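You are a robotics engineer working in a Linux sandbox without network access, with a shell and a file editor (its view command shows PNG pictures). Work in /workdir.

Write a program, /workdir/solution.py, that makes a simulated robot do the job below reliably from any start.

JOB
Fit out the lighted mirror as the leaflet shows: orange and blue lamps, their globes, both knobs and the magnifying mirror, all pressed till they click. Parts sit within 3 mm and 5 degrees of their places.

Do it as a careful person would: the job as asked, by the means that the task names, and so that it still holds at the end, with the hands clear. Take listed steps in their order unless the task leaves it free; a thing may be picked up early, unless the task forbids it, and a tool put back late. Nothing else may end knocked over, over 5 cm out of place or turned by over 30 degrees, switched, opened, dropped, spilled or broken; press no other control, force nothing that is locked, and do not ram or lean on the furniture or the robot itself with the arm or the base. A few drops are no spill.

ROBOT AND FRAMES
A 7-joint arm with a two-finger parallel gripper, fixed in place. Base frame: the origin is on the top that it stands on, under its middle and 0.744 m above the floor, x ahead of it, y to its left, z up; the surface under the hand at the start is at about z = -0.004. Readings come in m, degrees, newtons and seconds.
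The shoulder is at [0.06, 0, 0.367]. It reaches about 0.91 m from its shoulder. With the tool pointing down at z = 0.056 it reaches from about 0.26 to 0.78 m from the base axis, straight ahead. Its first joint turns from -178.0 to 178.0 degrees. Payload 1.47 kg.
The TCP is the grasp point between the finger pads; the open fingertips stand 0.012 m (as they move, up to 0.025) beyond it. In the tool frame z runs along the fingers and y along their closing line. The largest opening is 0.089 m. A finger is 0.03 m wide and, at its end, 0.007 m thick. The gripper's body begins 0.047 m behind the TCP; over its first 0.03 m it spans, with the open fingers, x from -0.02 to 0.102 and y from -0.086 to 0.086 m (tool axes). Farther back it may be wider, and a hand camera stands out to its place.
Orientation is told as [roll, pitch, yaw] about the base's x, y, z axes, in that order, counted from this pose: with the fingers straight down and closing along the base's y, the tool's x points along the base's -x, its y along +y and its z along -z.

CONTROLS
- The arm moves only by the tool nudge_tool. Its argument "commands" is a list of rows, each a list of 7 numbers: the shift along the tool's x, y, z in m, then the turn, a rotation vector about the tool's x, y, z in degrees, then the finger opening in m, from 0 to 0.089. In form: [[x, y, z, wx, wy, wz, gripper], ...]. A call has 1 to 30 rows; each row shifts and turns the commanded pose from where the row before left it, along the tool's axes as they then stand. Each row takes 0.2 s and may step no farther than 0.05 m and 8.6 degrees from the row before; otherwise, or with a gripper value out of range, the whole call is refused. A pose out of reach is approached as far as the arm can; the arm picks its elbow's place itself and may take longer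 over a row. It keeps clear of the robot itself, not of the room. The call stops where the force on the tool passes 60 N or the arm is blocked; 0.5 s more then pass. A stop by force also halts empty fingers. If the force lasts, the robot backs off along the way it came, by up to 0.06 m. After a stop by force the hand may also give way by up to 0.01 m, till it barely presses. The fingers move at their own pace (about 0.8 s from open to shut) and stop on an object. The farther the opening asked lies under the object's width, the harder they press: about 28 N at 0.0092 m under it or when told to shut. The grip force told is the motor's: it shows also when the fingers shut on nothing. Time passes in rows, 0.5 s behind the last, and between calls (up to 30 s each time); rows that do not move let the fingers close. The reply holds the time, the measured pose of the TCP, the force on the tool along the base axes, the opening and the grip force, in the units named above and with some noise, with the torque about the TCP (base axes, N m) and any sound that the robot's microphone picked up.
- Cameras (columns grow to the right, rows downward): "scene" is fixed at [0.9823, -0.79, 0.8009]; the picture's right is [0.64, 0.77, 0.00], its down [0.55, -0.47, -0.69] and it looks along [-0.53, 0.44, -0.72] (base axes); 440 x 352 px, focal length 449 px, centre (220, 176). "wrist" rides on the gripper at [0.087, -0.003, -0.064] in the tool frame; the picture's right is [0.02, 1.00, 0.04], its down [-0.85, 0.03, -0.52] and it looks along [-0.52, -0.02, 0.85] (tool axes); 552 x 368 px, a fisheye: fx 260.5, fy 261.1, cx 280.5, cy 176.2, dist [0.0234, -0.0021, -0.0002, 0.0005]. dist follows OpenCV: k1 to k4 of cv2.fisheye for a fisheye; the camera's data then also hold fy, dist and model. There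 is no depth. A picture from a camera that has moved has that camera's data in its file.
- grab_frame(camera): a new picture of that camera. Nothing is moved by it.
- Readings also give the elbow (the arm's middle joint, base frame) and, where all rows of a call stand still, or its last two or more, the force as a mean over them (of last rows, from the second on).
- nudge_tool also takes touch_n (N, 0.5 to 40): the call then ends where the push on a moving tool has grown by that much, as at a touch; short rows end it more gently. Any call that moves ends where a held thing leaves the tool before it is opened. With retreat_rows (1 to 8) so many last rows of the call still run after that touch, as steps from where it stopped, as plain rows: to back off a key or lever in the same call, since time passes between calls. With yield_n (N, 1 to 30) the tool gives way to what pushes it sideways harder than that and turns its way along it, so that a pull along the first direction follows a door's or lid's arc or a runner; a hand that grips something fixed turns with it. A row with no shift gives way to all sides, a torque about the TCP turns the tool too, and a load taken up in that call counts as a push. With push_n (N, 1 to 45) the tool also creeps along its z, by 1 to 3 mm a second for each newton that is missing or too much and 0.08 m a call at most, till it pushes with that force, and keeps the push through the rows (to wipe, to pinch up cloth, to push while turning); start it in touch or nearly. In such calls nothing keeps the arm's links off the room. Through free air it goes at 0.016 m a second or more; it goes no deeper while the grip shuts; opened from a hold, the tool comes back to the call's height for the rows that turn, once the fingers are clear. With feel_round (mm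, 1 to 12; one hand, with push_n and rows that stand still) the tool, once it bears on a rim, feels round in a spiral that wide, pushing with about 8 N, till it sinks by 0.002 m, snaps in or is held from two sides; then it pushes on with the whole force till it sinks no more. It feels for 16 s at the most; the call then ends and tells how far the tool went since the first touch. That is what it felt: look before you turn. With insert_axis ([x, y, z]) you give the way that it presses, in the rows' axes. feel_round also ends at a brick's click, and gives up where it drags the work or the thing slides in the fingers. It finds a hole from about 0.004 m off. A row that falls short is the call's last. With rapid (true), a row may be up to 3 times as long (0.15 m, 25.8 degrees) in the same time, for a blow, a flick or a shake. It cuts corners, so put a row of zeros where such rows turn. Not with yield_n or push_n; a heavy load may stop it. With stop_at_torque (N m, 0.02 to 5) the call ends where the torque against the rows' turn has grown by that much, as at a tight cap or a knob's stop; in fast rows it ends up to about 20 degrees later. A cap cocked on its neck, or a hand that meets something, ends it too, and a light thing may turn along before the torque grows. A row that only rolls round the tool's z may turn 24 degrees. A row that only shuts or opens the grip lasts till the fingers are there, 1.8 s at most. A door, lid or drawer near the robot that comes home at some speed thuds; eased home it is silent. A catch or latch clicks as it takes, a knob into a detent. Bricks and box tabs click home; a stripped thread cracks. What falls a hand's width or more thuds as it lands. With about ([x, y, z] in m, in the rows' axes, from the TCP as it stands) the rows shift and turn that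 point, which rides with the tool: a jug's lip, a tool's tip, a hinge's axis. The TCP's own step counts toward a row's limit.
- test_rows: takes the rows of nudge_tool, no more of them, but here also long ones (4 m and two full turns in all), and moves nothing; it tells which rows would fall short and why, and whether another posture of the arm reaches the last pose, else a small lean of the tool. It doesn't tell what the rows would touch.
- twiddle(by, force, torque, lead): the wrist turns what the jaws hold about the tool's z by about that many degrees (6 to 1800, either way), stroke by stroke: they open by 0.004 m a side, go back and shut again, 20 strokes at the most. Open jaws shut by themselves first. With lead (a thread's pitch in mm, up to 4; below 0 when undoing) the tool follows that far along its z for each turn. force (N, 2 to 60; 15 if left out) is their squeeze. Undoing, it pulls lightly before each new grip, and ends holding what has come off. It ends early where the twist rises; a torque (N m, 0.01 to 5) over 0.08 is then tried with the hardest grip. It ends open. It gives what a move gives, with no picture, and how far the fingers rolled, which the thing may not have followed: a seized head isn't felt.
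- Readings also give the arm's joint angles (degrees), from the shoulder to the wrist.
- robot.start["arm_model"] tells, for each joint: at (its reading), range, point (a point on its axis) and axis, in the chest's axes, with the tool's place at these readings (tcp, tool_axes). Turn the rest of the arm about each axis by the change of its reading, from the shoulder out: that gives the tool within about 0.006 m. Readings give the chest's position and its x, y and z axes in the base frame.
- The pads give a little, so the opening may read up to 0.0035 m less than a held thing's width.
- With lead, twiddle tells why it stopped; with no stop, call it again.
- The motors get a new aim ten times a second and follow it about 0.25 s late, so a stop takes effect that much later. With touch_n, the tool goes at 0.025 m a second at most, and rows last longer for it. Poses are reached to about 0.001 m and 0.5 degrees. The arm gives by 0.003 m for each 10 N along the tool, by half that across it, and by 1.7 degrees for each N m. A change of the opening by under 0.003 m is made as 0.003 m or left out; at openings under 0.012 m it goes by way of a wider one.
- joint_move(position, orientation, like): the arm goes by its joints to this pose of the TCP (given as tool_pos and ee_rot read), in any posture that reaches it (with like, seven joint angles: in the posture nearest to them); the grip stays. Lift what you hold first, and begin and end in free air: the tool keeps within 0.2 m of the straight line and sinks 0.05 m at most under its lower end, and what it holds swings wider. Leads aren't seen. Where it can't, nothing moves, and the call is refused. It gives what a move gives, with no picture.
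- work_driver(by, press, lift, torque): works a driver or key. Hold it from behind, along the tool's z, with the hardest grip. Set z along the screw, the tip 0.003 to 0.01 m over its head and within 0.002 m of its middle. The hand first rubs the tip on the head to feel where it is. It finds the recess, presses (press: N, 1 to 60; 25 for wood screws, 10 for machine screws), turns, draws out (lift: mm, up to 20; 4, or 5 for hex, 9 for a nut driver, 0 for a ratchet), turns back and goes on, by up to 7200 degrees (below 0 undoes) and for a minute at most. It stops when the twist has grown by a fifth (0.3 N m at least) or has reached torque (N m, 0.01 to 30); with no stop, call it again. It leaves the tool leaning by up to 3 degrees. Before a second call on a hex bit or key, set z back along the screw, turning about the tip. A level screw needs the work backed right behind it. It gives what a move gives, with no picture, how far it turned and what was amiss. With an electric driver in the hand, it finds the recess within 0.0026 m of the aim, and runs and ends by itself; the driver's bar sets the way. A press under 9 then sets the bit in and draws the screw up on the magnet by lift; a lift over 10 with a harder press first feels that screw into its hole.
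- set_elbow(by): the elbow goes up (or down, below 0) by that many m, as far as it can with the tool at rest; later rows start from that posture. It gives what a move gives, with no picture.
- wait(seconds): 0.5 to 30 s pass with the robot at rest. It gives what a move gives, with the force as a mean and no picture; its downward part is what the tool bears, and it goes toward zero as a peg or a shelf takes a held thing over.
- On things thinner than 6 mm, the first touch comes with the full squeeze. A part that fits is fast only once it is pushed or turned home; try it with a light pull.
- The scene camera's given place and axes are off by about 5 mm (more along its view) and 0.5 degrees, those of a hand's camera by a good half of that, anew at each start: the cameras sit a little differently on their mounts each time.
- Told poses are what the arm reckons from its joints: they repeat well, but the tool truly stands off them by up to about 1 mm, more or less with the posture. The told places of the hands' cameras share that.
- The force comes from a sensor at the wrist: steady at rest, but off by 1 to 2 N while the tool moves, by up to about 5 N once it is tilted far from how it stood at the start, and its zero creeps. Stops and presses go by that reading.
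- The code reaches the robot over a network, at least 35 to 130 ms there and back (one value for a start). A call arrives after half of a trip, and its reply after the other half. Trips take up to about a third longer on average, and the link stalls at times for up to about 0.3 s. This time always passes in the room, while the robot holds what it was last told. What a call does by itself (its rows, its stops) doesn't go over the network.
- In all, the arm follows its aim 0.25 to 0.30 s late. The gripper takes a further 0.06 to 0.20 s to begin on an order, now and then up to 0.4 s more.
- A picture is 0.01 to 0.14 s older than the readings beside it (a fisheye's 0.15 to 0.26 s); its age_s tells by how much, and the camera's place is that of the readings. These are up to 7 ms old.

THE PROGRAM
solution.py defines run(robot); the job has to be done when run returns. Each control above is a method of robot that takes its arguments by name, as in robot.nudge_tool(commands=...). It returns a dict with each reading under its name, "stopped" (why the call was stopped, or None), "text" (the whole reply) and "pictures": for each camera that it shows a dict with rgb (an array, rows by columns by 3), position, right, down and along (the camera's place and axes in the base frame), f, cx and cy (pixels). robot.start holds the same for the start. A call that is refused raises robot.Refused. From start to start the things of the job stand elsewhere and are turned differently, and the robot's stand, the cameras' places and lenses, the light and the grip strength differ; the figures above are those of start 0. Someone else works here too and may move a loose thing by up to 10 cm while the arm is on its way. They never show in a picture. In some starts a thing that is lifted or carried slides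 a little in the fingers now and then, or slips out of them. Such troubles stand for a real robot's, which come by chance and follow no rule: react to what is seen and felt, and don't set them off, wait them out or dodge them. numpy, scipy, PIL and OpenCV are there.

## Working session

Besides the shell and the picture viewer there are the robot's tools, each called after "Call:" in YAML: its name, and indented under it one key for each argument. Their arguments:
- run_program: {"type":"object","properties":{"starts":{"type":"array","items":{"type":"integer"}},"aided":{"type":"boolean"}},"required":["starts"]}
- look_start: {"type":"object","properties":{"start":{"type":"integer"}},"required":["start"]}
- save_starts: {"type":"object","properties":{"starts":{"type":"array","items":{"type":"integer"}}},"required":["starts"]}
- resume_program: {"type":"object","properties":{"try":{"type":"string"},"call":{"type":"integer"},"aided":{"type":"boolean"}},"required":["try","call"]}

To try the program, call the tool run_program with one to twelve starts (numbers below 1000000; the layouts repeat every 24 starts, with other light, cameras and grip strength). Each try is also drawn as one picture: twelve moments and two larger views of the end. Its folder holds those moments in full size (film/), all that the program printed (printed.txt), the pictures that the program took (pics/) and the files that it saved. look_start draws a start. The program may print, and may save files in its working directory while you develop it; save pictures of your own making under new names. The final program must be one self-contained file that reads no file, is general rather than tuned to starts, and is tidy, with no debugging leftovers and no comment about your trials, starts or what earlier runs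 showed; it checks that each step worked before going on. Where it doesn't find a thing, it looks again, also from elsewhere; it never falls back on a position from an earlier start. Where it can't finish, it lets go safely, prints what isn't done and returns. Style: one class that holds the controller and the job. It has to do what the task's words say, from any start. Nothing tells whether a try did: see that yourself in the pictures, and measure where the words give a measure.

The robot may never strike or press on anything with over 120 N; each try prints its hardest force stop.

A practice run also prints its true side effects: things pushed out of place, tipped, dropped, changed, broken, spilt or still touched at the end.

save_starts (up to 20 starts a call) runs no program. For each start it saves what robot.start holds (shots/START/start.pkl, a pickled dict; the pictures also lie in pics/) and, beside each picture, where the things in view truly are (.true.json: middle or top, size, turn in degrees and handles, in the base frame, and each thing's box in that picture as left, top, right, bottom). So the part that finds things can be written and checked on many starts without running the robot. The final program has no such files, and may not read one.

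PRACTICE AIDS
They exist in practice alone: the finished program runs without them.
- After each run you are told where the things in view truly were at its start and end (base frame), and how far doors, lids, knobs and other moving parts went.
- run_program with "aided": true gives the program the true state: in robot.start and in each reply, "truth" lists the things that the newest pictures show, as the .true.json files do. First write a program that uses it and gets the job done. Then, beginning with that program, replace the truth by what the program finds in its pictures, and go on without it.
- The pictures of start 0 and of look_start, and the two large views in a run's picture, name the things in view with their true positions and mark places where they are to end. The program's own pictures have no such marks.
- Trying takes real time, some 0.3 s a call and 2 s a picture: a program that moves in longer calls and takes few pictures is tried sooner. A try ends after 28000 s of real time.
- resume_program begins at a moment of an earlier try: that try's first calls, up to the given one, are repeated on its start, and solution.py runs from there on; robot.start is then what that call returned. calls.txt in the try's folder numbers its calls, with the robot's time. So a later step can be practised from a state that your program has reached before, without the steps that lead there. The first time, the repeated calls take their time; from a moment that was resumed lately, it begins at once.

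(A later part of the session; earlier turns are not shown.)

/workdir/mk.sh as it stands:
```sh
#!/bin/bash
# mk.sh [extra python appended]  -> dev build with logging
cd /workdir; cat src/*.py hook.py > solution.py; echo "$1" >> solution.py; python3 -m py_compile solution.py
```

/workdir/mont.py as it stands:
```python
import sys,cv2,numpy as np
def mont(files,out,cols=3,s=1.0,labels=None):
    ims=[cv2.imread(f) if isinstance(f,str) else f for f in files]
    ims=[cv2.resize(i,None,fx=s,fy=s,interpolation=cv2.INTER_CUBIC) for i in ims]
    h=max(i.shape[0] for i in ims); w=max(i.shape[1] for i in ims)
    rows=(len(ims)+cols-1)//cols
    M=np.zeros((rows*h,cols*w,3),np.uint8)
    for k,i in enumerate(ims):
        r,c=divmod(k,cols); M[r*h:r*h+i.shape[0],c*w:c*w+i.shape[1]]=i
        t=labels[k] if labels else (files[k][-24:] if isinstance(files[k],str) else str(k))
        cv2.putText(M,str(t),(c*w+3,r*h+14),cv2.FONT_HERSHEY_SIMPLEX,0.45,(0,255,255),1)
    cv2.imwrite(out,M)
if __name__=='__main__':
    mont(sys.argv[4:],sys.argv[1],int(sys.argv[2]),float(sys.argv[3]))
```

```bash
cd /workdir; sed -n 245,295p src/f_job.py; cat hook.py; cat clean.py; cat resume.py
```

```text
        found = find_parts(shots, grid, allowed, known, self.frame.scale, self.ground, self.fixtures(), self.lenience)
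        self.parts = found + [part for part in self.parts if norm(level(part.middle - point)) > radius / 2
                              and not any(overlap(part, new, self.frame.scale) for new in found)]
        explained = self.shell(self.fixtures() + found).query(self.cloud)[0] < 0.025
        self.cloud = self.cloud[~explained | (self.cloud[:, 2] > self.table + 0.06)]
        return found

    def wanted(self, kind):
        """The likeliest loose parts of a kind, at most as many as are still to be fitted."""
        count = sum(step[0] == kind for step in STEPS if step not in self.done)
        return sorted((part for part in self.parts if part.kind == kind), key=lambda part: -part.score)[:count]

    def find_frame(self):
        """Look over the table from high up, place by place, till the frame shows; gives its position and axes."""
        self.nudge(max(0, 0.42 - self.pos[2]) * UP)
        for reach, bearing in product((0.52, 0.62, 0.42), (-30, -55, -5, 20, 45)):
            with suppress(RuntimeError):
                shots = self.look_at(turn(UP, bearing) @ EX * reach, 0.55, [], [bearing + 180], pitch=22)
                pos, rot, score = match_frame(shots[0], 0.03)
                if score > 0.65:
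                    return pos, rot
        raise RuntimeError("the mirror frame isn't to be found")

    def survey(self):
        """Find the frame and the things round it, calibrate the camera, and take stock of the parts."""
        pos, rot = self.find_frame()
        self.frame = Record(pos=pos, rot=rot, scale=1)
        triples = [self.look_at(self.seat(spot, 0), 0.52, [(0, 0.045), (0.045, -0.045)], pitch=22)
                   for spot in ((250, 230), (0, 300), (-300, 260))]
        self.map_room(triples)
        shots = [triple[0] for triple in triples]
        for yaw, pitch in ((180, 20), (290, 5), (180, -10), (70, 35)):
            shots += self.look_at(pos, 0.27, [], heading(pos) + yaw + np.array([0, -20, 20, -50, 50]), pitch)
        self.frame.pos, self.frame.rot, _ = fit(shots[3:], lambda eye: frame_edges(eye, []), pos, rot, 1,
                                                motions(5 * np.eye(3), [2 * UP]))
        face = self.seat((0, 80), 0)
        for doubt in (25 * MM, 4 * MM):
            face[2] += self.feel_top(face, doubt)
            if not self.stopped:
                raise RuntimeError("the mirror frame isn't under the fingers")
            self.nudge(HOVER * UP)
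        self.mount, self.frame = calibrate(shots, self.frame, face[2])
        triples = [[remount(shot, self.mount) for shot in triple] for triple in triples]
        self.map_room(triples)
        for spot in NEAR:
            with suppress(RuntimeError):
                triples.append(self.look_at(self.seat(spot, -THICKNESS), 0.3, [(0, 0.04), (0.04, -0.04)]))
        self.mat = find_mat([triple[0] for triple in triples], self.frame)
        self.map_room(triples)
        self.scan(sum(triples[3:], []), self.seat((0, 50), 0), 0.55)



# ======== development logging (not part of the final program)
import pickle as _pk, time as _time, traceback as _tb, copy as _copy
np.set_printoptions(precision=1,suppress=True,linewidth=200)
_LOG=open('log.txt','w'); _T0=_time.time(); _SH=[]; _EV=[]; _N=[0]; _D=[0]
def LOG(*a): print('%4d %4d'%(_N[0],_time.time()-_T0),' '*_D[0],*a,file=_LOG,flush=True)
def _fmt(x):
    if isinstance(x,Record):
        if hasattr(x,'kind'): return '%s@%s ax%s s%.2f l%.2f'%(x.kind,(x.middle*1e3).round(1),(x.axis*100).round().astype(int),getattr(x,'score',0),getattr(x,'like',0))
        if hasattr(x,'rgb'): return 'shot%d'%x.n
        if hasattr(x,'cost'): return 'pose%s yaw%d pitch%d roll%d gap%d cost%.1f room%.1f'%((x.pos*1e3).round(1),heading(x.rot[:,1])-90,np.degrees(np.arcsin(x.rot[2,0])),np.degrees(np.arcsin(x.rot[2,1])),x.gap*1e3,x.cost,x.room*1e3)
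        return 'rec'
    if isinstance(x,np.ndarray): return str(x*1e3) if x.shape==(3,) else 'arr'
    if isinstance(x,(list,tuple)): return '['+', '.join(map(_fmt,x[:3 if len(x)<4 else 1]))+('..%d]'%len(x) if len(x)>3 else ']')
    return '%.4g'%x if isinstance(x,float) else str(x)[:60]
class _Spy:
    def __init__(s,r): s.r=r; s.start=r.start; s.Refused=r.Refused
    def __getattr__(s,n):
        def f(**k):
            try: o=getattr(s.r,n)(**k)
            except s.Refused as e: LOG('REFUSED',n,str(e)[:200],np.array(k.get('like',0))); raise
            _N[0]+=1
            if n=='grab_frame': s.last=o
            elif n!='wait' or o.get('heard'):
                extra=[l[:160] for l in o['text'].split('\n') if not l.startswith(('clock','tool_pos','ee_rot','ft_force','torque','finger_','joint angles','elbow','joints allow','chest','mean')) and 'as much as was asked' not in l]
                dq=np.array(o['joint angles'])-k.get('like',o['joint angles'])
                LOG('.',n[:5],np.array(o['tool_pos'])*1e3,'F',np.array(o['ft_force']),'g%.1f'%(o['finger_gap']*1e3),np.array(o['joint angles']).astype(int) if n=='joint_move' else '','DQ%d'%abs(dq).max() if abs(dq).max()>15 else '','STOP' if o['stopped'] else '',*extra)
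            return o
        return f
def _wrap(name):
    f=getattr(Fitter,name)
    def g(self,*a,**k):
        LOG('>',name,*map(_fmt,a)); _D[0]+=1
        if name in ('pick','fit_next','fasten','set_in','lay_down','scan','secure'):
            _EV.append((name,_N[0],_copy.deepcopy({n:v for n,v in vars(self).items() if n!='robot'}),[[getattr(s,"n",s) for s in x] if isinstance(x,list) else x for x in a]))
        try: r=f(self,*a,**k)
        except Exception as e: _D[0]-=1; LOG('!',name,e); raise
        _D[0]-=1
        if name=='scan':
            for p in r: LOG('  ',_fmt(p))
        elif name=='look_in_hand' and hasattr(self,'seen'): LOG('< inhand',self.held.kind,(self.seen[0]-self.held.middle)*1e3,np.degrees(np.cross(self.held.axis,self.seen[1])),'%.2f'%self.seen[2])
        elif name=='survey': LOG('< frame',self.frame.pos*1e3,'%.1f %.3f'%(heading(self.frame.rot[:,0]),self.frame.scale),self.mount*1e3)
        elif r is not None: LOG('<',name,_fmt(r))
        return r
    setattr(Fitter,name,g)
for _n in 'survey look_at approach scan locate pick take lay_down hover_over set_in find_catch fasten feel_top press secure recover fit_next check_frame map_room'.split():
    if hasattr(Fitter,_n): _wrap(_n)
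_shoot=Fitter.shoot
def _sh(self):
    s=_shoot(self); s.n=_N[0]; o=self.robot.last
    c={k:v for k,v in o['pictures']['wrist'].items() if k!='rgb'}; c.update(p=self.pos,R=self.rot,gap=round(self.gap,3),n=s.n,truth=o.get('truth')); _SH.append(c); LOG('shot',s.n); return s
Fitter.shoot=_sh
_fit=fit
def fit(shots,ef,pos,rot,scale,spread,*a,**k):
    r=_fit(shots,ef,pos,rot,scale,spread,*a,**k); st=_tb.extract_stack(limit=3)
    if st[1].name=='fit_frame' or st[0].name=='pick': LOG('fit',st[1].name,(r[0]-pos)*1e3,'%.1fdeg'%np.degrees(Rotation.from_matrix(r[1]@rot.T).magnitude()),'s%.2f'%r[2])
    return r
def run(robot):
    try: Fitter(_Spy(robot)).run()
    except Exception: print(_tb.format_exc()[-900:])
    finally: _pk.dump((_SH,_EV),open('log.pkl','wb')); print('calls',_N[0],'secs',int(_time.time()-_T0))
"""shots of a clean (unlogged) run"""
from dev import *
import json
CT=Rotation.from_matrix(np.array([[.02,1,.04],[-.85,.03,-.52],[-.52,-.02,.85]]).T).as_matrix()
def pics(run): return {int(f.split('/')[-1].split('_')[0]):f for f in sorted(glob.glob(f'runs/{run}/pics/*_wrist.json'),key=lambda f:int(f.split('/')[-1].split('_')[0]))}
def pose(f):
    c=json.load(open(f)); R=Rotation.from_matrix(np.transpose([c[k] for k in('right','down','along')])).as_matrix()@CT.T; return c['position']-R@CAMERA,R,c
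def cshot(f,gap=.089):
    P,R,c=pose(f); c['rgb']=cv2.imread(f[:-4]+'png')[...,::-1].copy(); s=make_shot(c,P,R,gap); s.raw=c; return s
def calls(run): return {int(l[0]):(float(l[1]),l[3]) for l in map(str.split,open(f'runs/{run}/calls.txt'))}
"""resume.py RUN CALL [extra.py] : dev build that starts from the logged state at the first pick/insert event >= CALL"""
import sys,pickle,base64,zlib,subprocess
SH,EV=pickle.load(open(f'runs/{sys.argv[1]}/log.pkl','rb'))
e=next(e for e in EV if e[1]>=int(sys.argv[2]) and e[0] in('fit_next','pick','fasten')); print('event',e[0],'call',e[1])
code="_ST=%r\ndef _sv(self):\n    import base64,zlib; vars(self).update(_pk.loads(zlib.decompress(base64.b64decode(_ST)))); self.note(self.robot.start); _N[0]=%d; STEPS[:]=[s for s in STEPS if s not in self.done]\nFitter.survey=_sv\n"%(base64.b64encode(zlib.compress(pickle.dumps(e[2]))),e[1])
subprocess.run(['./mk.sh']); open('solution.py','a').write(code+(open(sys.argv[3]).read() if len(sys.argv)>3 else ''))
```

```bash
cd /workdir; cat src/b_see.py src/c_frame.py src/d_parts.py
```

```text
def make_shot(picture, tool_pos, tool_rot, gap):
    """A wrist picture with its lens, its pose as told, and a mask of what the hand leaves free."""
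    axes = Rotation.from_matrix(np.transpose([picture[k] for k in ("right", "down", "along")])).as_matrix()
    shot = Record(rgb=cv2.GaussianBlur((picture["rgb"].astype("u2") + 8) * 128, (0, 0), 0.7), tool_rot=tool_rot,
                  pos=np.array(picture["position"]), axes=axes, lens=[*picture["dist"][::-1], 1],
                  focal=np.array([picture["f"], picture["fy"]]),
                  centre=np.array([picture["cx"], picture["cy"]]) - 0.5)
    shot.told = shot.pos, shot.axes
    rows, cols = np.indices(shot.rgb.shape[:2])
    free = (np.hypot(cols - shot.centre[0], rows - shot.centre[1]) < 1.04 * shot.focal[0]).astype("u1")
    for middle, half in list(zip(*hand_boxes(gap)))[:9]:
        pixels = project(shot, tool_pos + (middle + half * LATTICE) @ tool_rot.T)
        cv2.fillConvexPoly(free, cv2.convexHull(pixels.round().astype("i4")), 0)
    shot.free = cv2.erode(free, np.ones((13, 13)))
    return shot


def remount(shot, error):
    """Correct a shot's pose by the shift and turn of the camera on its bracket."""
    shot.pos = shot.told[0] + shot.tool_rot @ error[:3]
    shot.axes = shot.told[1] @ Rotation.from_rotvec(error[3:6]).as_matrix()
    return shot


def project(shot, points):
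    """The pixels at which points show through the fisheye lens."""
    d = (points - shot.pos) @ shot.axes
    r = np.hypot(d[..., 0], d[..., 1]) + 1e-12
    angle = np.arctan2(r, d[..., 2])
    return shot.centre + shot.focal * d[..., :2] * (angle * np.polyval(shot.lens, angle ** 2) / r)[..., None]


def sample(shot, points):
    """Colours at a 2-D array of points, and whether each is in free view."""
    pixels = project(shot, points).astype("f4")
    return (cv2.remap(shot.rgb, pixels, None, cv2.INTER_LINEAR, borderMode=cv2.BORDER_REPLICATE).astype("f4") / 128,
            cv2.remap(shot.free, pixels, None, cv2.INTER_NEAREST))


def plane(middle, reach, step):
    """A level square grid of points round a middle."""
    ticks = np.arange(-round(reach / step), round(reach / step) + 1) * step
    return middle + ticks[:, None, None] * EX + ticks[None, :, None] * EY


def first_material(tubes, eye, points):
    """The material that each ray from the eye through a point meets first, all in the shape's own axes."""
    ray = unit(points - eye)
    flat = (ray[:, :2] ** 2).sum(1) + 1e-12
    nearest = -(ray[:, :2] @ eye[:2]) / flat
    miss = eye[:2] @ eye[:2] - nearest ** 2 * flat
    depth, material = np.full(len(ray), np.inf), np.zeros(len(ray), int)
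    for low, high, inner, outer, name in tubes:
        caps = np.sort([(s - eye[2]) / (ray[:, 2] + 1e-12) for s in (low, high)], axis=0)
        bore, chord = (np.sqrt(np.maximum(r * r - miss, 0) / flat) for r in (inner, outer))
        enter = np.maximum(caps[0], nearest - chord)
        enter = np.where(abs(enter - nearest) < bore, nearest + bore, enter)
        hit = enter < np.minimum(np.minimum(caps[1], nearest + chord), depth)
        depth[hit], material[hit] = enter[hit], list(TINTS).index(name)
    return material


def outline(tubes, eye, ball=None):
    """Visible edges of a round shape, in its own axes: rows of point, normal and expected colour step."""
    toward = unit(level(eye) + 1e-6 * EX)
    aside = np.cross(UP, toward)
    points, tangents = [], []
    for s, r in {(s, r) for tube in tubes for s in tube[:2] for r in tube[2:4] if r}:
        angle = np.linspace(0, 2 * np.pi, int(8 + 1.6 * r), endpoint=False)[:, None]
        radial = np.cos(angle) * toward + np.sin(angle) * aside
        points += list(s * UP + r * radial)
        tangents += list(np.cross(UP, radial))
    for (low, high, _, r, _), side in product(tubes, (1, -1)):
        for s in np.arange(low + 1, high - 0.5, 1.7):
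            points.append(s * UP + r * (side * aside + toward * r / max(norm(eye[:2]), 3 * r)))
            tangents.append(UP)
    points = np.array(points)
    normals = unit(np.cross(tangents, eye - points))
    inside, outside = (first_material(tubes, eye, points + step * normals) for step in (-0.3, 0.3))
    tints = np.array(list(TINTS.values()))
    edges = np.c_[points, normals, tints[inside] - tints[outside]][inside != outside]
    if ball is not None:
        view, angle = unit(eye - ball * UP), np.linspace(0, 2 * np.pi, 36, endpoint=False)[:, None]
        radial = np.cos(angle) * np.cross(aside, view) + np.sin(angle) * aside
        rim = ball * UP + radial * BALL_RADIUS / np.sqrt(1 - (BALL_RADIUS / norm(eye - ball * UP)) ** 2)
        seen = (first_material(tubes, eye, rim) == 0) & (radial[:, 2] > -0.7)
        edges = np.r_[edges, np.c_[rim, radial, np.full_like(rim, BALL_TINT)][seen]]
    return edges


def edge_score(shots, edges, pos, rot, scale, pixels, squash=np.arcsinh):
    """Mean contrast across the edges (one set for each shot), for a batch of poses."""
    total, count = 0, 10
    for shot, rows in zip(shots, edges):
        points = pos[:, None] + rows[:, :3] * scale * MM @ rot.transpose(0, 2, 1)
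        step = rows[:, 3:6] @ rot.transpose(0, 2, 1) * (pixels / shot.focal[0] * norm(points - shot.pos))[..., None]
        (inside, free_in), (outside, free_out) = sample(shot, points - step), sample(shot, points + step)
        change = (inside - outside) / (inside + outside)
        contrast = squash(((change * rows[:, 6:]).sum(-1) + 0.2 * norm(change)) / 0.04)
        total = total + (contrast * free_in * free_out).sum(1)
        count = count + (free_in * free_out).sum(1)
    return total / count


def fit(shots, edges_from, pos, rot, scale, spread, pivot=0.0, rounds=15):
    """Move a pose till the outline lies on the pictures' edges; gives position, axes and score.

    Each row of spread is a motion (shift, then turn about the pivot on the thing's axis) to be searched."""
    random = np.random.default_rng(0)
    middle, cover, moved = pos + pivot * rot[:, 2], np.eye(len(spread)), 0
    for i in range(rounds):
        if i % 4 == 0:
            edges = [edges_from((shot.pos - pos) @ rot / (scale * MM)) for shot in shots]
        draws = random.multivariate_normal(np.zeros(len(spread)), cover, 20 * len(spread))
        moves = draws @ spread
        rots = Rotation.from_rotvec(moves[:, 3:]).as_matrix() @ rot
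        scores = edge_score(shots, edges, middle + moves[:, :3] - pivot * rots[:, :, 2], rots, scale,
                            max(1.2, 3 * 0.8 ** i))
        best = draws[np.argsort(0.006 * norm(moved + draws) ** 2 - scores)[:len(draws) // 8]]
        cover, moved = 0.3 * cover + 0.7 * best.T @ best / len(best), moved + best.mean(0)
        move = best.mean(0) @ spread
        middle, rot = middle + move[:3], Rotation.from_rotvec(move[3:]).as_matrix() @ rot
        pos = middle - pivot * rot[:, 2]
    return pos, rot, edge_score(shots, edges, pos[None], rot[None], scale, 1.5, lambda c: np.tanh(c).clip(0) ** 2)[0]


def motions(shifts=(), turns=()):
    """Rows for fit's spread, from shifts in mm and turns in degrees."""
    return np.array([[*np.multiply(s, MM), 0, 0, 0] for s in shifts] + [[0, 0, 0, *np.radians(t)] for t in turns])


def edges_of(kind):
    return lambda eye: outline(SHAPES[kind], eye, BALL_AT if kind == "globe" else None)


def box_edges(box, paler):
    """Edges round a level rectangle that is paler (or darker) than its surroundings."""
    left, right, low, high = box
    rows = []
    for x, y in np.linspace((left, low), (right, high), 28)[2:-2]:
        rows += [(px, py, 0, nx, ny, 0, paler, paler, paler) for px, py, nx, ny in
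                 ((x, low, 0, -1), (x, high, 0, 1), (left, y, -1, 0), (right, y, 1, 0))]
    return np.array(rows)


def frame_edges(eye, done):
    """Visible edges of the mirror frame with the parts of the done steps on it."""
    rows = [*box_edges(BORDER, 0.3), *box_edges(GLASS, -0.3)]
    for seat in WARM + COOL + [DIMMER, TONE, SWIVEL]:
        tubes = SHAPES["socket" if seat in WARM + COOL else "pin"] + [
            (tube[0] + foot, tube[1] + foot, *tube[2:]) for kind, at, foot in done if at == seat
            for tube in SHAPES[kind]]
        rows += list(outline(tubes, eye - [*seat, 0]) + np.pad(seat, (0, 7)))
    return np.array(rows)


def match_frame(shot, height):
    """Rough position, axes and score of the frame: its white border is matched against a view from above."""
    step, reach = 4, 38
    grid = plane(np.array([*shot.pos[:2], height]), 0.6, step * MM)
    rgb, free = sample(shot, grid)
    pale = rgb.min(2)
    pale = np.where(free > 0, pale, np.median(pale[free > 0]))
    best = (-1,)
    for yaw in range(0, 360, 3):
        xy = (plane(0, reach * step, step) @ turn(UP, yaw))[..., :2]
        border, glass = within(xy, BORDER), within(xy, GLASS)
        sockets = norm(xy[:, :, None] - (WARM + COOL)).min(-1) < 14
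        template = cv2.GaussianBlur((1.0 * border - 0.8 * glass - 1.5 * sockets).astype("f4"), (0, 0), 1)
        _, score, _, (col, row) = cv2.minMaxLoc(cv2.matchTemplate(pale, template, cv2.TM_CCOEFF_NORMED))
        best = max(best, (score, yaw, row + reach, col + reach))
    return grid[best[2:]], turn(UP, best[1]), best[0]


def find_mat(shots, frame):
    """The mat under the frame."""
    edges, best = box_edges(MAT, -0.3), (-1,)
    middles = plane(frame.pos - THICKNESS * frame.scale * MM * UP, 0.077, 0.007).reshape(-1, 3)
    for yaw in range(-25, 26):
        rot = turn(UP, yaw) @ frame.rot
        scores = edge_score(shots, [edges] * len(shots), middles, rot[None], frame.scale, 3, np.tanh)
        best = max(best, (scores.max(), scores.argmax(), yaw))
    pos, rot, _ = fit(shots, lambda eye: edges, middles[best[1]], turn(UP, best[2]) @ frame.rot, frame.scale,
                      motions([3 * EX, 3 * EY], [UP / 2]))
    return Record(pos=pos, rot=rot)


def calibrate(shots, frame, face_height):
    """Adjust the camera's mount and the frame's place and size together to the sockets seen in many shots."""
    seats = np.c_[WARM + COOL, np.full(8, 7)] * MM
    sightings = []
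    for shot, seat in product(shots, seats):
        foot = frame.pos + frame.rot @ level(seat) * frame.scale
        foot, _, score = fit([shot], edges_of("socket"), foot, np.eye(3), frame.scale,
                             motions([3 * EX, 3 * EY]), rounds=12)
        if score > 0.6 and sample(shot, plane(foot, 0.02, 0.01))[1].all():
            sightings.append((shot, seat, project(shot, foot + seat[2] * frame.scale * UP)))

    def misfit(x):
        rot = turn(UP, x[9]) @ frame.rot
        seen = [project(remount(shot, x), x[6:9] + rot @ seat * x[10]) - pixel for shot, seat, pixel in sightings]
        return np.r_[np.ravel(seen), x[:3] / 0.01, x[3:6] / 0.02, (x[8] - face_height) / MM * np.ones(16)]

    x = least_squares(misfit, np.r_[np.zeros(6), frame.pos[:2], face_height, 0, frame.scale],
                      loss="soft_l1", f_scale=0.5, x_scale="jac").x
    if len(sightings) < 16 or np.median(abs(misfit(x))) > 0.6:
        raise RuntimeError("the views of the mirror frame don't agree")
    return x[:6], Record(pos=x[6:9], rot=turn(UP, x[9]) @ frame.rot, scale=x[10])


def raised_points(shots, floor):
    """Points on whatever stands above the floor height, from three shots taken side by side."""
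    distance = shots[0].pos[2] - floor
    step = distance / 250
    grid = plane(np.array([*shots[0].pos[:2], floor]), 1.1 * distance, step)
    views = []
    for shot in shots:
        rgb, free = sample(shot, grid)
        grey = np.log(rgb.sum(2))
        views.append((cv2.GaussianBlur(grey, (0, 0), 0.8) - cv2.GaussianBlur(grey, (0, 0), 4), free))

    def pool(image):
        return cv2.GaussianBlur(cv2.pyrDown(image), (0, 0), 1.4)

    first, free = views[0]
    heights = distance * (1 - 1 / np.linspace(0.8, 2.6, 130))
    power = pool(first ** 2)
    costs = np.zeros((len(heights), *power.shape), "f4")
    for (cost, height), (shot, view) in product(zip(costs, heights), zip(shots[1:], views[1:])):
        base = shots[0].pos - shot.pos
        shift = base[:2] * height / (shot.pos[2] - floor - height) / step
        moved, seen = (cv2.warpAffine(image, np.c_[np.eye(2), -shift[::-1]], first.shape) for image in view)
        cost += np.where(seen[::2, ::2], pool((first - moved) ** 2) / (power + pool(moved ** 2) + 1e-5), 0.3)
    first, free, grid, least = first[::2, ::2], free[::2, ::2], grid[::2, ::2], costs.min(0)
    height = heights[(costs == least).argmax(0)]
    sure = (least < 0.2) & (abs(first) > 0.012) & (first ** 2 > power)
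    sure &= (free > 0) & (height > distance / 25) & (height < heights[-1])
    for cost, rival in zip(costs, heights):
        sure &= (cost > 2 * least) | (abs(rival - height) < distance / 12)
    points = (grid + (shots[0].pos - grid) * (height / (shots[0].pos[2] - floor))[..., None])[sure]
    return points[cKDTree(points).query_ball_point(points, 8 * step, return_length=True) > 4]


def axes_along(axis):
    """Axes whose z is the given direction."""
    return turn(UP, heading(axis)) @ turn(EY, np.degrees(np.arccos(np.clip(axis[2], -1, 1))))


def mosaic(shots, grid):
    """Colours on a grid of points, each taken mostly from the shots that look straightest down on it."""
    total, weights = 0, 0
    for shot in shots:
        rgb, free = sample(shot, grid)
        weight = (free * unit(shot.pos - grid)[..., 2] ** 10 + 1e-9)[..., None]
        total, weights = total + rgb * weight, weights + weight
    return (total / weights).astype("f4")


def standing_out(rgb):
    """How small things differ from their surroundings in a mosaic, mostly in hue."""
    around = cv2.medianBlur((rgb * 0.95).astype("u1"), 35) / 0.95 + 0.5
    image = np.log(rgb / around)
    return image - 0.75 * image.mean(2, keepdims=True)


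def likeness(image, material, inner, outer, step):
    """How much each place of the image looks like a ring or disc of the material."""
    radius = norm(plane(0, outer + 4, step))
    window = (radius <= outer + 4).astype("f4")
    spot = cv2.GaussianBlur(((radius >= inner) & (radius <= outer)).astype("f4"), (0, 0), 1.2 / step)
    spot = (spot - spot.sum() / window.sum()) * window
    tint = unit(TINTS[material] - 0.75 * np.mean(TINTS[material], keepdims=True))
    variance = (cv2.filter2D(image ** 2, -1, window) - cv2.filter2D(image, -1, window) ** 2 / window.sum()).sum(2)
    return cv2.filter2D(image @ tint, -1, spot) / norm(spot.ravel()) / np.sqrt(variance + 4e-4 * window.sum())


def fit_part(shots, kind, middle, axis, scale, shifts, turns=()):
    """The part that best fits the shots near a first guess, searched by these shifts and turns."""
    half = SIZES[kind][0] / 2 * scale * MM
    pos, rot, score = fit(shots, edges_of(kind), middle - half * axis, axes_along(axis), scale,
                          motions(shifts, turns), half)
    return Record(kind=kind, middle=pos + half * rot[:, 2], axis=rot[:, 2], score=score)


def best_shots(shots, point, count):
    """The nearest shots that show a point freely."""
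    free = [shot for shot in shots if sample(shot, plane(point, 0.015, 0.015))[1].all()]
    return sorted(free, key=lambda shot: norm(shot.pos - point))[:count]


def rest_height(kind, axis, scale):
    """How high a part's middle is over the ground that it touches."""
    half, radius = SIZES[kind][0] / 2, SIZES[kind][1]
    depths = [tube[3] * norm(level(axis)) - (s - half) * axis[2] for tube in SHAPES[kind] for s in tube[:2]]
    return max(depths + [radius - (BALL_AT - half) * axis[2]] * (kind == "globe")) * scale * MM


def part_at(shots, kind, spot, along, scale, ground):
    """The best fit of a part whose spot shows at a point: it rests on the ground, unless it clearly leans."""
    half, jitter = SIZES[kind][0] / 2 * scale * MM, plane(0, 3 * MM, 1.5 * MM).reshape(-1, 3)
    fits = []
    for tilt, handicap in RESTS[kind.split()[-1]].items():
        trials = []
        for yaw in range(0, 360, 20) if tilt % 180 else [0]:
            rot = turn(UP, yaw) @ turn(EY, tilt)
            middle = level(spot + (half - along * scale * MM) * rot[:, 2])
            middle[2] = ground(middle, 3) + rest_height(kind, rot[:, 2], scale)
            pos = middle - half * rot[:, 2]
            edges = [edges_of(kind)((shot.pos - pos) @ rot / (scale * MM)) for shot in shots[:2]]
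            scores = edge_score(shots, edges, pos + jitter, rot[None], scale, 2)
            trials.append((scores.max(), middle + jitter[scores.argmax()], rot[:, 2]))
        best, *others = sorted(trials, key=lambda trial: -trial[0])
        opposed = [trial for trial in others[1:] if unit(level(trial[2])) @ unit(level(best[2])) < -0.7]
        for _, middle, axis in [best] if handicap else [best] + others[:1] + opposed[:1]:
            part = fit_part(shots, kind, middle, axis, scale, [3 * EX, 3 * EY], [12 * UP] if others else [])
            fits.append((part.score - handicap, part))
    merit, rest = max(fits, key=lambda entry: entry[0])
    free = fit_part(shots, kind, rest.middle, rest.axis, scale, np.diag([2, 2, 4]), 15 * axes_along(rest.axis).T[:2])
    differs = norm(free.axis - rest.axis) > 0.17 or norm(free.middle - rest.middle) > 5 * MM
    possible = free.middle[2] - rest_height(kind, free.axis, scale) > ground(spot, -20) - 3 * MM
    rest.score, free.score = min(merit, rest.score), free.score - LEANING
    return free if differs and possible and free.score > merit else rest


def bore_side(shots, knob, scale):
    """1 if the knob's dark bore is at the foot of its axis, -1 if it is at the other end."""
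    vote = 0
    for shot in shots:
        facing = unit(shot.pos - knob.middle) @ knob.axis
        end = plane(np.sign(facing) * SIZES[knob.kind][0] / 2 * UP, 5, 5) * scale * MM
        light = sample(shot, knob.middle + end @ axes_along(knob.axis).T)[0].sum(2)
        vote += facing ** 3 * (0.12 * abs(facing) - abs(light[1, 1] / np.median(light) - 1))
    return 1 if vote > 0 else -1


def core(part, scale):
    """A few points down the middle of a part."""
    length, radius = SIZES[part.kind]
    return part.middle + np.linspace(-1, 1, 5)[:, None] * max(0, length / 2 - 0.6 * radius) * scale * MM * part.axis


def overlap(part, other, scale):
    """Whether two things would take up the same room."""
    apart = norm(core(part, scale)[:, None] - core(other, scale)).min()
    return apart < 0.6 * (SIZES[part.kind][1] + SIZES[other.kind][1]) * MM


def find_parts(shots, grid, allowed, known, scale, ground, fixtures, lenience):
    """The things that lie where known parts were or on the allowed points of a ground grid, surest first."""
    rgb = np.concatenate([mosaic(shots, strip + 7 * MM * UP) for strip in np.array_split(grid, 12)])
    step = norm(grid[1, 0, :2] - grid[0, 0, :2])
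    image, hues = standing_out(rgb), -np.diff(np.log(cv2.GaussianBlur(rgb, (0, 0), 2)))
    fits, parts = [], []
    for kind, material, inner, outer, along, least, good in SPOTS:
        like = likeness(image, material, inner, outer, step / MM / scale)
        hue_fits = (inner > 0) | ((hues > HUES[material][0]) & (hues < HUES[material][1])).all(2)
        peaks = np.argwhere((like == ndimage.maximum_filter(like, 9)) & (like > least) & allowed & hue_fits)
        spots = [part.middle + (along - SIZES[kind][0] / 2) * MM * part.axis for part in known if part.kind == kind]
        duds = 0
        for spot in spots + [grid[peak] for peak in sorted(map(tuple, peaks), key=lambda peak: -like[peak])]:
            explained = any(part.score > 0.75 and norm(level(core(part, scale) - spot)).min()
                            < 0.8 * SIZES[part.kind][1] * MM for part in fits)
            views = [] if explained or duds > 7 else best_shots(shots, spot, 4)
            if len(views) > 1:
                part = part_at(views, kind, spot, along, scale, ground)
                if "knob" in kind:
                    part.axis = part.axis * bore_side(views, part, scale)
                fixed = kind != "magnifier" and any(overlap(part, fixture, scale) for fixture in fixtures
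                                                    if fixture.kind != "holder" or part.score < 0.75)
                expected = any(old.kind == kind and norm(old.middle - part.middle) < 6 * MM for old in known)
                if part.score > good - max(lenience, 0.06 * expected) and not fixed:
                    fits.append(part)
                else:
                    duds += 1
    for part in sorted(fits, key=lambda part: 0.08 * (part.kind == "black knob") - part.score):
        if not any(overlap(part, other, scale) for other in parts):
            parts.append(part)
    return parts
```

```bash
cd /workdir; cp clean_v2.py solution.py; ls runs/041_start66 runs/042_start66; sed -n '262,290p' runs/041_start66/calls.txt | cut -c1-200; cat runs/041_start66/printed.txt | cut -c1-200 | head -30; cat dev.py; cat t69.py
```

```text
runs/041_start66:
calls.txt
film
film.png
pics
printed.txt
solution.py

runs/042_start66:
calls.txt
film
film.png
log.pkl
log.txt
pics
printed.txt
solution.py
262 356.9 s joint_move
263 358.7 s joint_move
264 359.8 s wait
265 360.0 s grab_frame
266 362.9 s nudge_tool
267 365.0 s nudge_tool
268 366.2 s nudge_tool
269 367.9 s nudge_tool
270 369.2 s nudge_tool
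271 371.9 s joint_move
272 373.7 s nudge_tool
273 375.1 s nudge_tool
274 376.6 s nudge_tool
275 378.3 s nudge_tool
276 379.9 s nudge_tool
277 381.5 s nudge_tool
278 383.1 s nudge_tool
279 385.0 s nudge_tool
280 387.9 s joint_move
281 390.1 s joint_move
282 391.8 s joint_move
283 394.7 s nudge_tool
284 397.2 s nudge_tool
285 398.5 s nudge_tool
286 399.9 s nudge_tool
287 401.4 s nudge_tool
288 404.1 s joint_move
289 405.7 s joint_move
290 406.8 s wait
Trouble with the orange lamp: the arm was stopped: stopped in row 4: the force on the tool passed its limit at 91 N (the readings are from after the stop); the commanded pose is now the measured one.
Trouble with the globe: the part isn't where it was.
Trouble with the globe: no clear pose is in reach.
Trouble with the globe: the part isn't in its seat.
Trouble with the globe: there is no room for the fingers.
Trouble with the globe: the mirror frame isn't to be seen.
Trouble with the globe: the mirror frame isn't to be seen.
Trouble with the globe: the mirror frame isn't to be seen.
Trouble with the globe: the mirror frame isn't to be seen.
Trouble with the globe: the mirror frame isn't to be seen.
Trouble with the globe: the mirror frame isn't to be seen.
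Trouble with the globe: the mirror frame isn't to be seen.
Trouble with the globe: the mirror frame isn't to be seen.
Trouble with the globe: the mirror frame isn't to be seen.
Trouble with the globe: the mirror frame isn't to be seen.
Trouble with the globe: the mirror frame isn't to be seen.
Trouble with the globe: the mirror frame isn't to be seen.
Trouble with the globe: the mirror frame isn't to be seen.
Trouble with the globe: the mirror frame isn't to be seen.
Trouble with the globe: the mirror frame isn't to be seen.
Stopped: the globe couldn't be fitted. Not fitted: globe, red knob, black knob, magnifier.
import glob,pickle,time,sys
for _f in sorted(glob.glob('/workdir/src/*.py')): exec(compile(open(_f).read(),_f,'exec'))
from mont import mont
np.set_printoptions(precision=2,suppress=True,linewidth=190)
ST=(0,1,3,5,8,9,12,13,15,18,22,23)
def load(f,err=None):
    c=pickle.load(open(f,'rb')); s=make_shot(c,c['p'],c['R'],c.get('gap',.089)); s.raw=c
    return s if err is None else remount(s,err)
def truth(st): return pickle.load(open(f'runs/008_start{st}/start.pkl','rb'))['truth']
def draw(sh,ef,pos,rot,scale,half=.03,n=240,mid=None,marks=True):
    E=ef((sh.pos-pos)@rot/(scale*MM)); P=pos+E[:,:3]*scale*MM@rot.T
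    C=(P.max(0)+P.min(0))/2 if mid is None else mid
    z=unit(C-sh.pos); x=unit(np.cross(sh.axes[:,1],z)); y=np.cross(z,x); g=np.linspace(-half,half,n); A,B=np.meshgrid(g,g)
    im=cv2.remap(sh.raw['rgb'][...,::-1].copy(),project(sh,C+A[...,None]*x+B[...,None]*y).astype('f4'),None,cv2.INTER_CUBIC)
    D=P-sh.pos; D=D*(norm(C-sh.pos)/(D@z))[:,None]
    if marks:
        for a,b in zip(D@x,D@y): cv2.circle(im,(int(round((a/half+1)*(n-1)/2)),int(round((b/half+1)*(n-1)/2))),1,(0,255,0),-1)
    return im
class Run:
    def __init__(s,name):
        s.dir=glob.glob(f'/workdir/runs/{name}*')[0] if '_' not in name else f'/workdir/runs/{name}'
        SH,s.ev=pickle.load(open(s.dir+'/log.pkl','rb')); fs=sorted(glob.glob(s.dir+'/pics/*_wrist.png'),key=lambda f:int(f.split('/')[-1].split('_')[0]))[1:]
        s.sh={c['n']:dict(c,file=f) for c,f in zip(SH,fs)}; s.mount=s.ev[-1][2]['mount'] if s.ev else np.zeros(6)
    def shot(s,n):
        c=dict(s.sh[n]); c['rgb']=cv2.imread(c['file'])[...,::-1].copy(); q=remount(make_shot(c,c['p'],c['R'],c['gap']),s.mount); q.raw=c; q.n=n; return q
    def after(s,n): return s.shot(min(k for k in s.sh if k>n))
    def events(s,name):
        for e in s.ev:
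            if e[0]==name:
                j=Fitter.__new__(Fitter); j.lenience=0; vars(j).update(e[2]); yield e[1],j,e[3]
COL={'orange lamp':(0,128,255),'blue lamp':(255,0,0),'black knob':(0,0,0),'globe':(0,255,0),'red knob':(0,0,255),'magnifier':(255,0,255)}
def mapview(r,j,step=.002,upto=135):
    S=[r.shot(k) for k in list(r.sh)[::2] if k<upto]; F=j.frame
    g=level(F.pos)+(plane(0,.58,step)[:,int(.33/step):int(1.0/step)]@F.rot.T).transpose(1,0,2)[::-1]
    im=(mosaic(S,g)*.85).astype('u1')[...,::-1].copy(); px=lambda p:tuple((((p-g[0,0])@F.rot)[:2]*[1,-1]/step).astype(int).tolist())
    for p in j.cloud: cv2.circle(im,px(p),1+int(p[2]>.06),cv2.applyColorMap(np.uint8([[np.clip(p[2]/.3*255,0,255)]]),cv2.COLORMAP_JET)[0,0].tolist(),-1)
    if j.mat: cv2.polylines(im,[np.array([px(j.mat.pos+j.mat.rot@[MAT[a],MAT[b],0]*MM*F.scale) for a,b in ((0,2),(0,3),(1,3),(1,2))])],True,(0,255,255))
    for p in j.parts: cv2.circle(im,px(p.middle),int(.02/step),COL[p.kind]); cv2.line(im,px(p.middle+p.axis*.02),px(p.middle+p.axis*.035),COL[p.kind])
    return im
def crops(r,shots,c,k=4,half=.032,n=130):
    c=np.array(c)*MM; S=best_shots([r.shot(i) for i in shots],c,k); ims=[draw(s,edges_of('globe'),c,np.eye(3),1,half,n,c,False) for s in S]
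    return ims+[np.zeros((n,n,3),'u1')]*(k-len(ims))
from clean import *
run='041_start66'; F=pics(run); C=calls(run); G=[k for k in C if C[k][1]=='grab_frame']; K=list(F)[1:]; print(len(G),len(K))
last=0
for g,k in zip(G,K):
    seq=''.join({'nudge_tool':'n','joint_move':'J','wait':''}[C[i][1]] for i in range(last+1,g)); last=g
    if 1900<C[g][0]<3600 and seq!='n':
        P,R,c=pose(F[k]); d=R@GAZE; aim=c['position']-d*c['position'][2]/d[2]
        print(k,int(C[g][0]),seq if len(seq)<14 else '%s..%d'%(seq[:8],len(seq)),*(P*1e3).astype(int),'>',*(aim[:2]*1e3).astype(int),end=' | ')
```

```bash
cd /workdir; ./mk.sh "
_fn=Fitter.fit_next
def _f2(self):
    if _N[0]>2300: raise RuntimeError('dev limit')
    return _fn(self)
Fitter.fit_next=_f2
"; tail -5 solution.py
```

```text
def _f2(self):
    if _N[0]>2300: raise RuntimeError('dev limit')
    return _fn(self)
Fitter.fit_next=_f2
```

Call:
run_program:
  starts: [66,90]

```text
start 66: the program ran to its end; ended at 2687 s after 1687 calls; force stops 0; side effects: none; picture: runs/043_start66/film.png
truly, at the start (base frame, m): mirror frame middle [0.474, -0.294, 0.016], turned 98.0 degrees; warm lamp middle [0.616, -0.065, 0.005], turned -124.0 degrees; lamp globe middle [0.539, -0.617, 0.019], turned 94.0 degrees; cool lamp middle [0.536, -0.038, 0.005], turned -92.0 degrees; lamp globe middle [0.602, -0.538, 0.019], turned 168.0 degrees; warm lamp middle [0.411, 0.092, -0.003], turned -168.0 degrees; lamp globe middle [0.262, -0.609, 0.011], turned 110.0 degrees; cool lamp middle [0.333, -0.096, 0.005], turned 94.0 degrees; lamp globe middle [0.311, -0.294, 0.019], turned 73.0 degrees; cool lamp middle [0.569, 0.098, -0.003], turned -83.0 degrees; lamp globe middle [0.43, -0.591, 0.019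], turned -32.0 degrees; warm lamp middle [0.473, 0.048, -0.003], turned -70.0 degrees; lamp globe middle [0.493, -0.49, 0.019], turned -52.0 degrees; cool lamp middle [0.621, 0.055, -0.003], turned -80.0 degrees; lamp globe middle [0.344, -0.652, 0.009], turned -180.0 degrees; warm lamp middle [0.366, 0.047, -0.003], turned 55.0 degrees
truly, at the end (base frame, m): mirror frame middle [0.475, -0.295, 0.016], turned 98.0 degrees; warm lamp middle [0.4, -0.412, 0.04], turned -109.0 degrees; lamp globe middle [0.533, -0.393, 0.046], turned 102.0 degrees; lamp globe middle [0.466, -0.402, 0.046], turned 167.0 degrees; warm lamp middle [0.533, -0.393, 0.04], turned 37.0 degrees; lamp globe middle [0.4, -0.412, 0.046], turned 140.0 degrees; cool lamp middle [0.39, -0.343, 0.04], turned 11.0 degrees; lamp globe middle [0.39, -0.343, 0.046], turned 98.0 degrees; cool lamp middle [0.435, -0.194, 0.04], turned 49.0 degrees; lamp globe middle [0.379, -0.273, 0.046], turned -8.0 degrees; warm lamp middle [0.502, -0.184, 0.04], turned 161.0 degrees; lamp globe middle [0.369, -0.204, 0.046], turned -25.0 degrees; cool lamp middle [0.466, -0.402, 0.04], turned 72.0 degrees; lamp globe middle [0.435, -0.194, 0.046], turned -158.0 degrees; lamp globe middle [0.502, -0.184, 0.046], turned 89.0 degrees; dimmer knob middle [0.575, -0.362, 0.031], turned -145.0 degrees
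Trouble with the orange lamp: the part isn't in its seat.
Trouble with the orange lamp: the part doesn't go into its seat.
Trouble with the orange lamp: the part isn't in its seat.
Trouble with the orange lamp: the part doesn't go into its seat.
Trouble with the orange lamp: the part isn't in its seat.
All parts are fitted.
calls 1685 secs 3046

start 90: the program ran to its end; ended at 2218 s after 1489 calls; force stops 0; side effects: none; picture: runs/043_start90/film.png
truly, at the start (base frame, m): mirror frame middle [0.474, -0.294, 0.016], turned 98.0 degrees; warm lamp middle [0.616, -0.065, 0.005], turned -124.0 degrees; lamp globe middle [0.539, -0.617, 0.019], turned 94.0 degrees; cool lamp middle [0.536, -0.041, 0.005], turned -92.0 degrees; lamp globe middle [0.602, -0.538, 0.019], turned 168.0 degrees; warm lamp middle [0.411, 0.092, -0.003], turned -168.0 degrees; lamp globe middle [0.262, -0.609, 0.011], turned 110.0 degrees; cool lamp middle [0.332, -0.096, 0.005], turned 94.0 degrees; lamp globe middle [0.311, -0.294, 0.019], turned 73.0 degrees; cool lamp middle [0.562, 0.096, -0.003], turned -83.0 degrees; lamp globe middle [0.43, -0.591, 0.019], turned -32.0 degrees; warm lamp middle [0.472, 0.048, -0.003], turned -70.0 degrees; lamp globe middle [0.493, -0.49, 0.019], turned -52.0 degrees; cool lamp middle [0.623, 0.056, -0.003], turned -80.0 degrees; lamp globe middle [0.351, -0.644, 0.008], turned -170.0 degrees; warm lamp middle [0.353, 0.041, 0.0], turned 58.0 degrees
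truly, at the end (base frame, m): mirror frame middle [0.475, -0.295, 0.016], turned 98.0 degrees; warm lamp middle [0.4, -0.412, 0.04], turned -111.0 degrees; lamp globe middle [0.533, -0.393, 0.046], turned 103.0 degrees; cool lamp middle [0.38, -0.273, 0.04], turned -50.0 degrees; lamp globe middle [0.466, -0.403, 0.046], turned 121.0 degrees; warm lamp middle [0.502, -0.184, 0.04], turned 33.0 degrees; lamp globe middle [0.4, -0.412, 0.046], turned 137.0 degrees; cool lamp middle [0.39, -0.343, 0.04], turned 11.0 degrees; lamp globe middle [0.39, -0.343, 0.046], turned 12.0 degrees; cool lamp middle [0.436, -0.194, 0.04], turned 49.0 degrees; lamp globe middle [0.38, -0.273, 0.046], turned -25.0 degrees; lamp globe middle [0.369, -0.204, 0.046], turned -32.0 degrees; cool lamp middle [0.466, -0.403, 0.04], turned 83.0 degrees; lamp globe middle [0.436, -0.194, 0.046], turned 157.0 degrees; warm lamp middle [0.533, -0.393, 0.04], turned -149.0 degrees; lamp globe middle [0.502, -0.184, 0.046], turned 12.0 degrees
Trouble with the orange lamp: the part doesn't go into its seat.
Trouble with the orange lamp: the part isn't in its seat.
All parts are fitted.
calls 1489 secs 2574
```

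```bash
cd /workdir; for r in 043_start66 043_start90; do echo == $r; grep -n "REFUSED\|  ! \| ! " runs/$r/log.txt | cut -c1-260 | head -24; done; grep "< frame" runs/043_start*/log.txt
```

```text
== 043_start66
406: 274  382        REFUSED joint_move it found no way there; nothing moved [-26.1  11.    9.7 150.2 -25.1  22.7 -69.4]
410: 277  387        REFUSED joint_move it found no way there; nothing moved [ -7.6  14.6  -0.9 150.8 -85.   47.3 -19.8]
436: 294  417    ! secure the part isn't in its seat
437: 294  417   ! fasten the part isn't in its seat
561: 384  584     ! set_in the part doesn't go into its seat
562: 384  584    ! find_catch the part doesn't go into its seat
563: 384  584   ! fasten the part doesn't go into its seat
595: 401  621   ! secure the part isn't in its seat
729: 498  815     ! set_in the part doesn't go into its seat
730: 498  815    ! find_catch the part doesn't go into its seat
731: 498  815   ! fasten the part doesn't go into its seat
762: 514  847   ! secure the part isn't in its seat
== 043_start90
571: 402  623     ! set_in the part doesn't go into its seat
572: 402  623    ! find_catch the part doesn't go into its seat
573: 402  623   ! fasten the part doesn't go into its seat
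606: 420  659   ! secure the part isn't in its seat
runs/043_start66/log.txt: 207  251  < frame [ 474.2 -294.5   22.8] 98.4 0.995 [-1.5 -0.8  2.8  0.8 -1.6 -2.9]
runs/043_start90/log.txt: 206  245  < frame [ 474.  -294.3   22.7] 98.4 0.993 [ 1.9  0.9 -5.5  1.7 -2.1  2.9]
```

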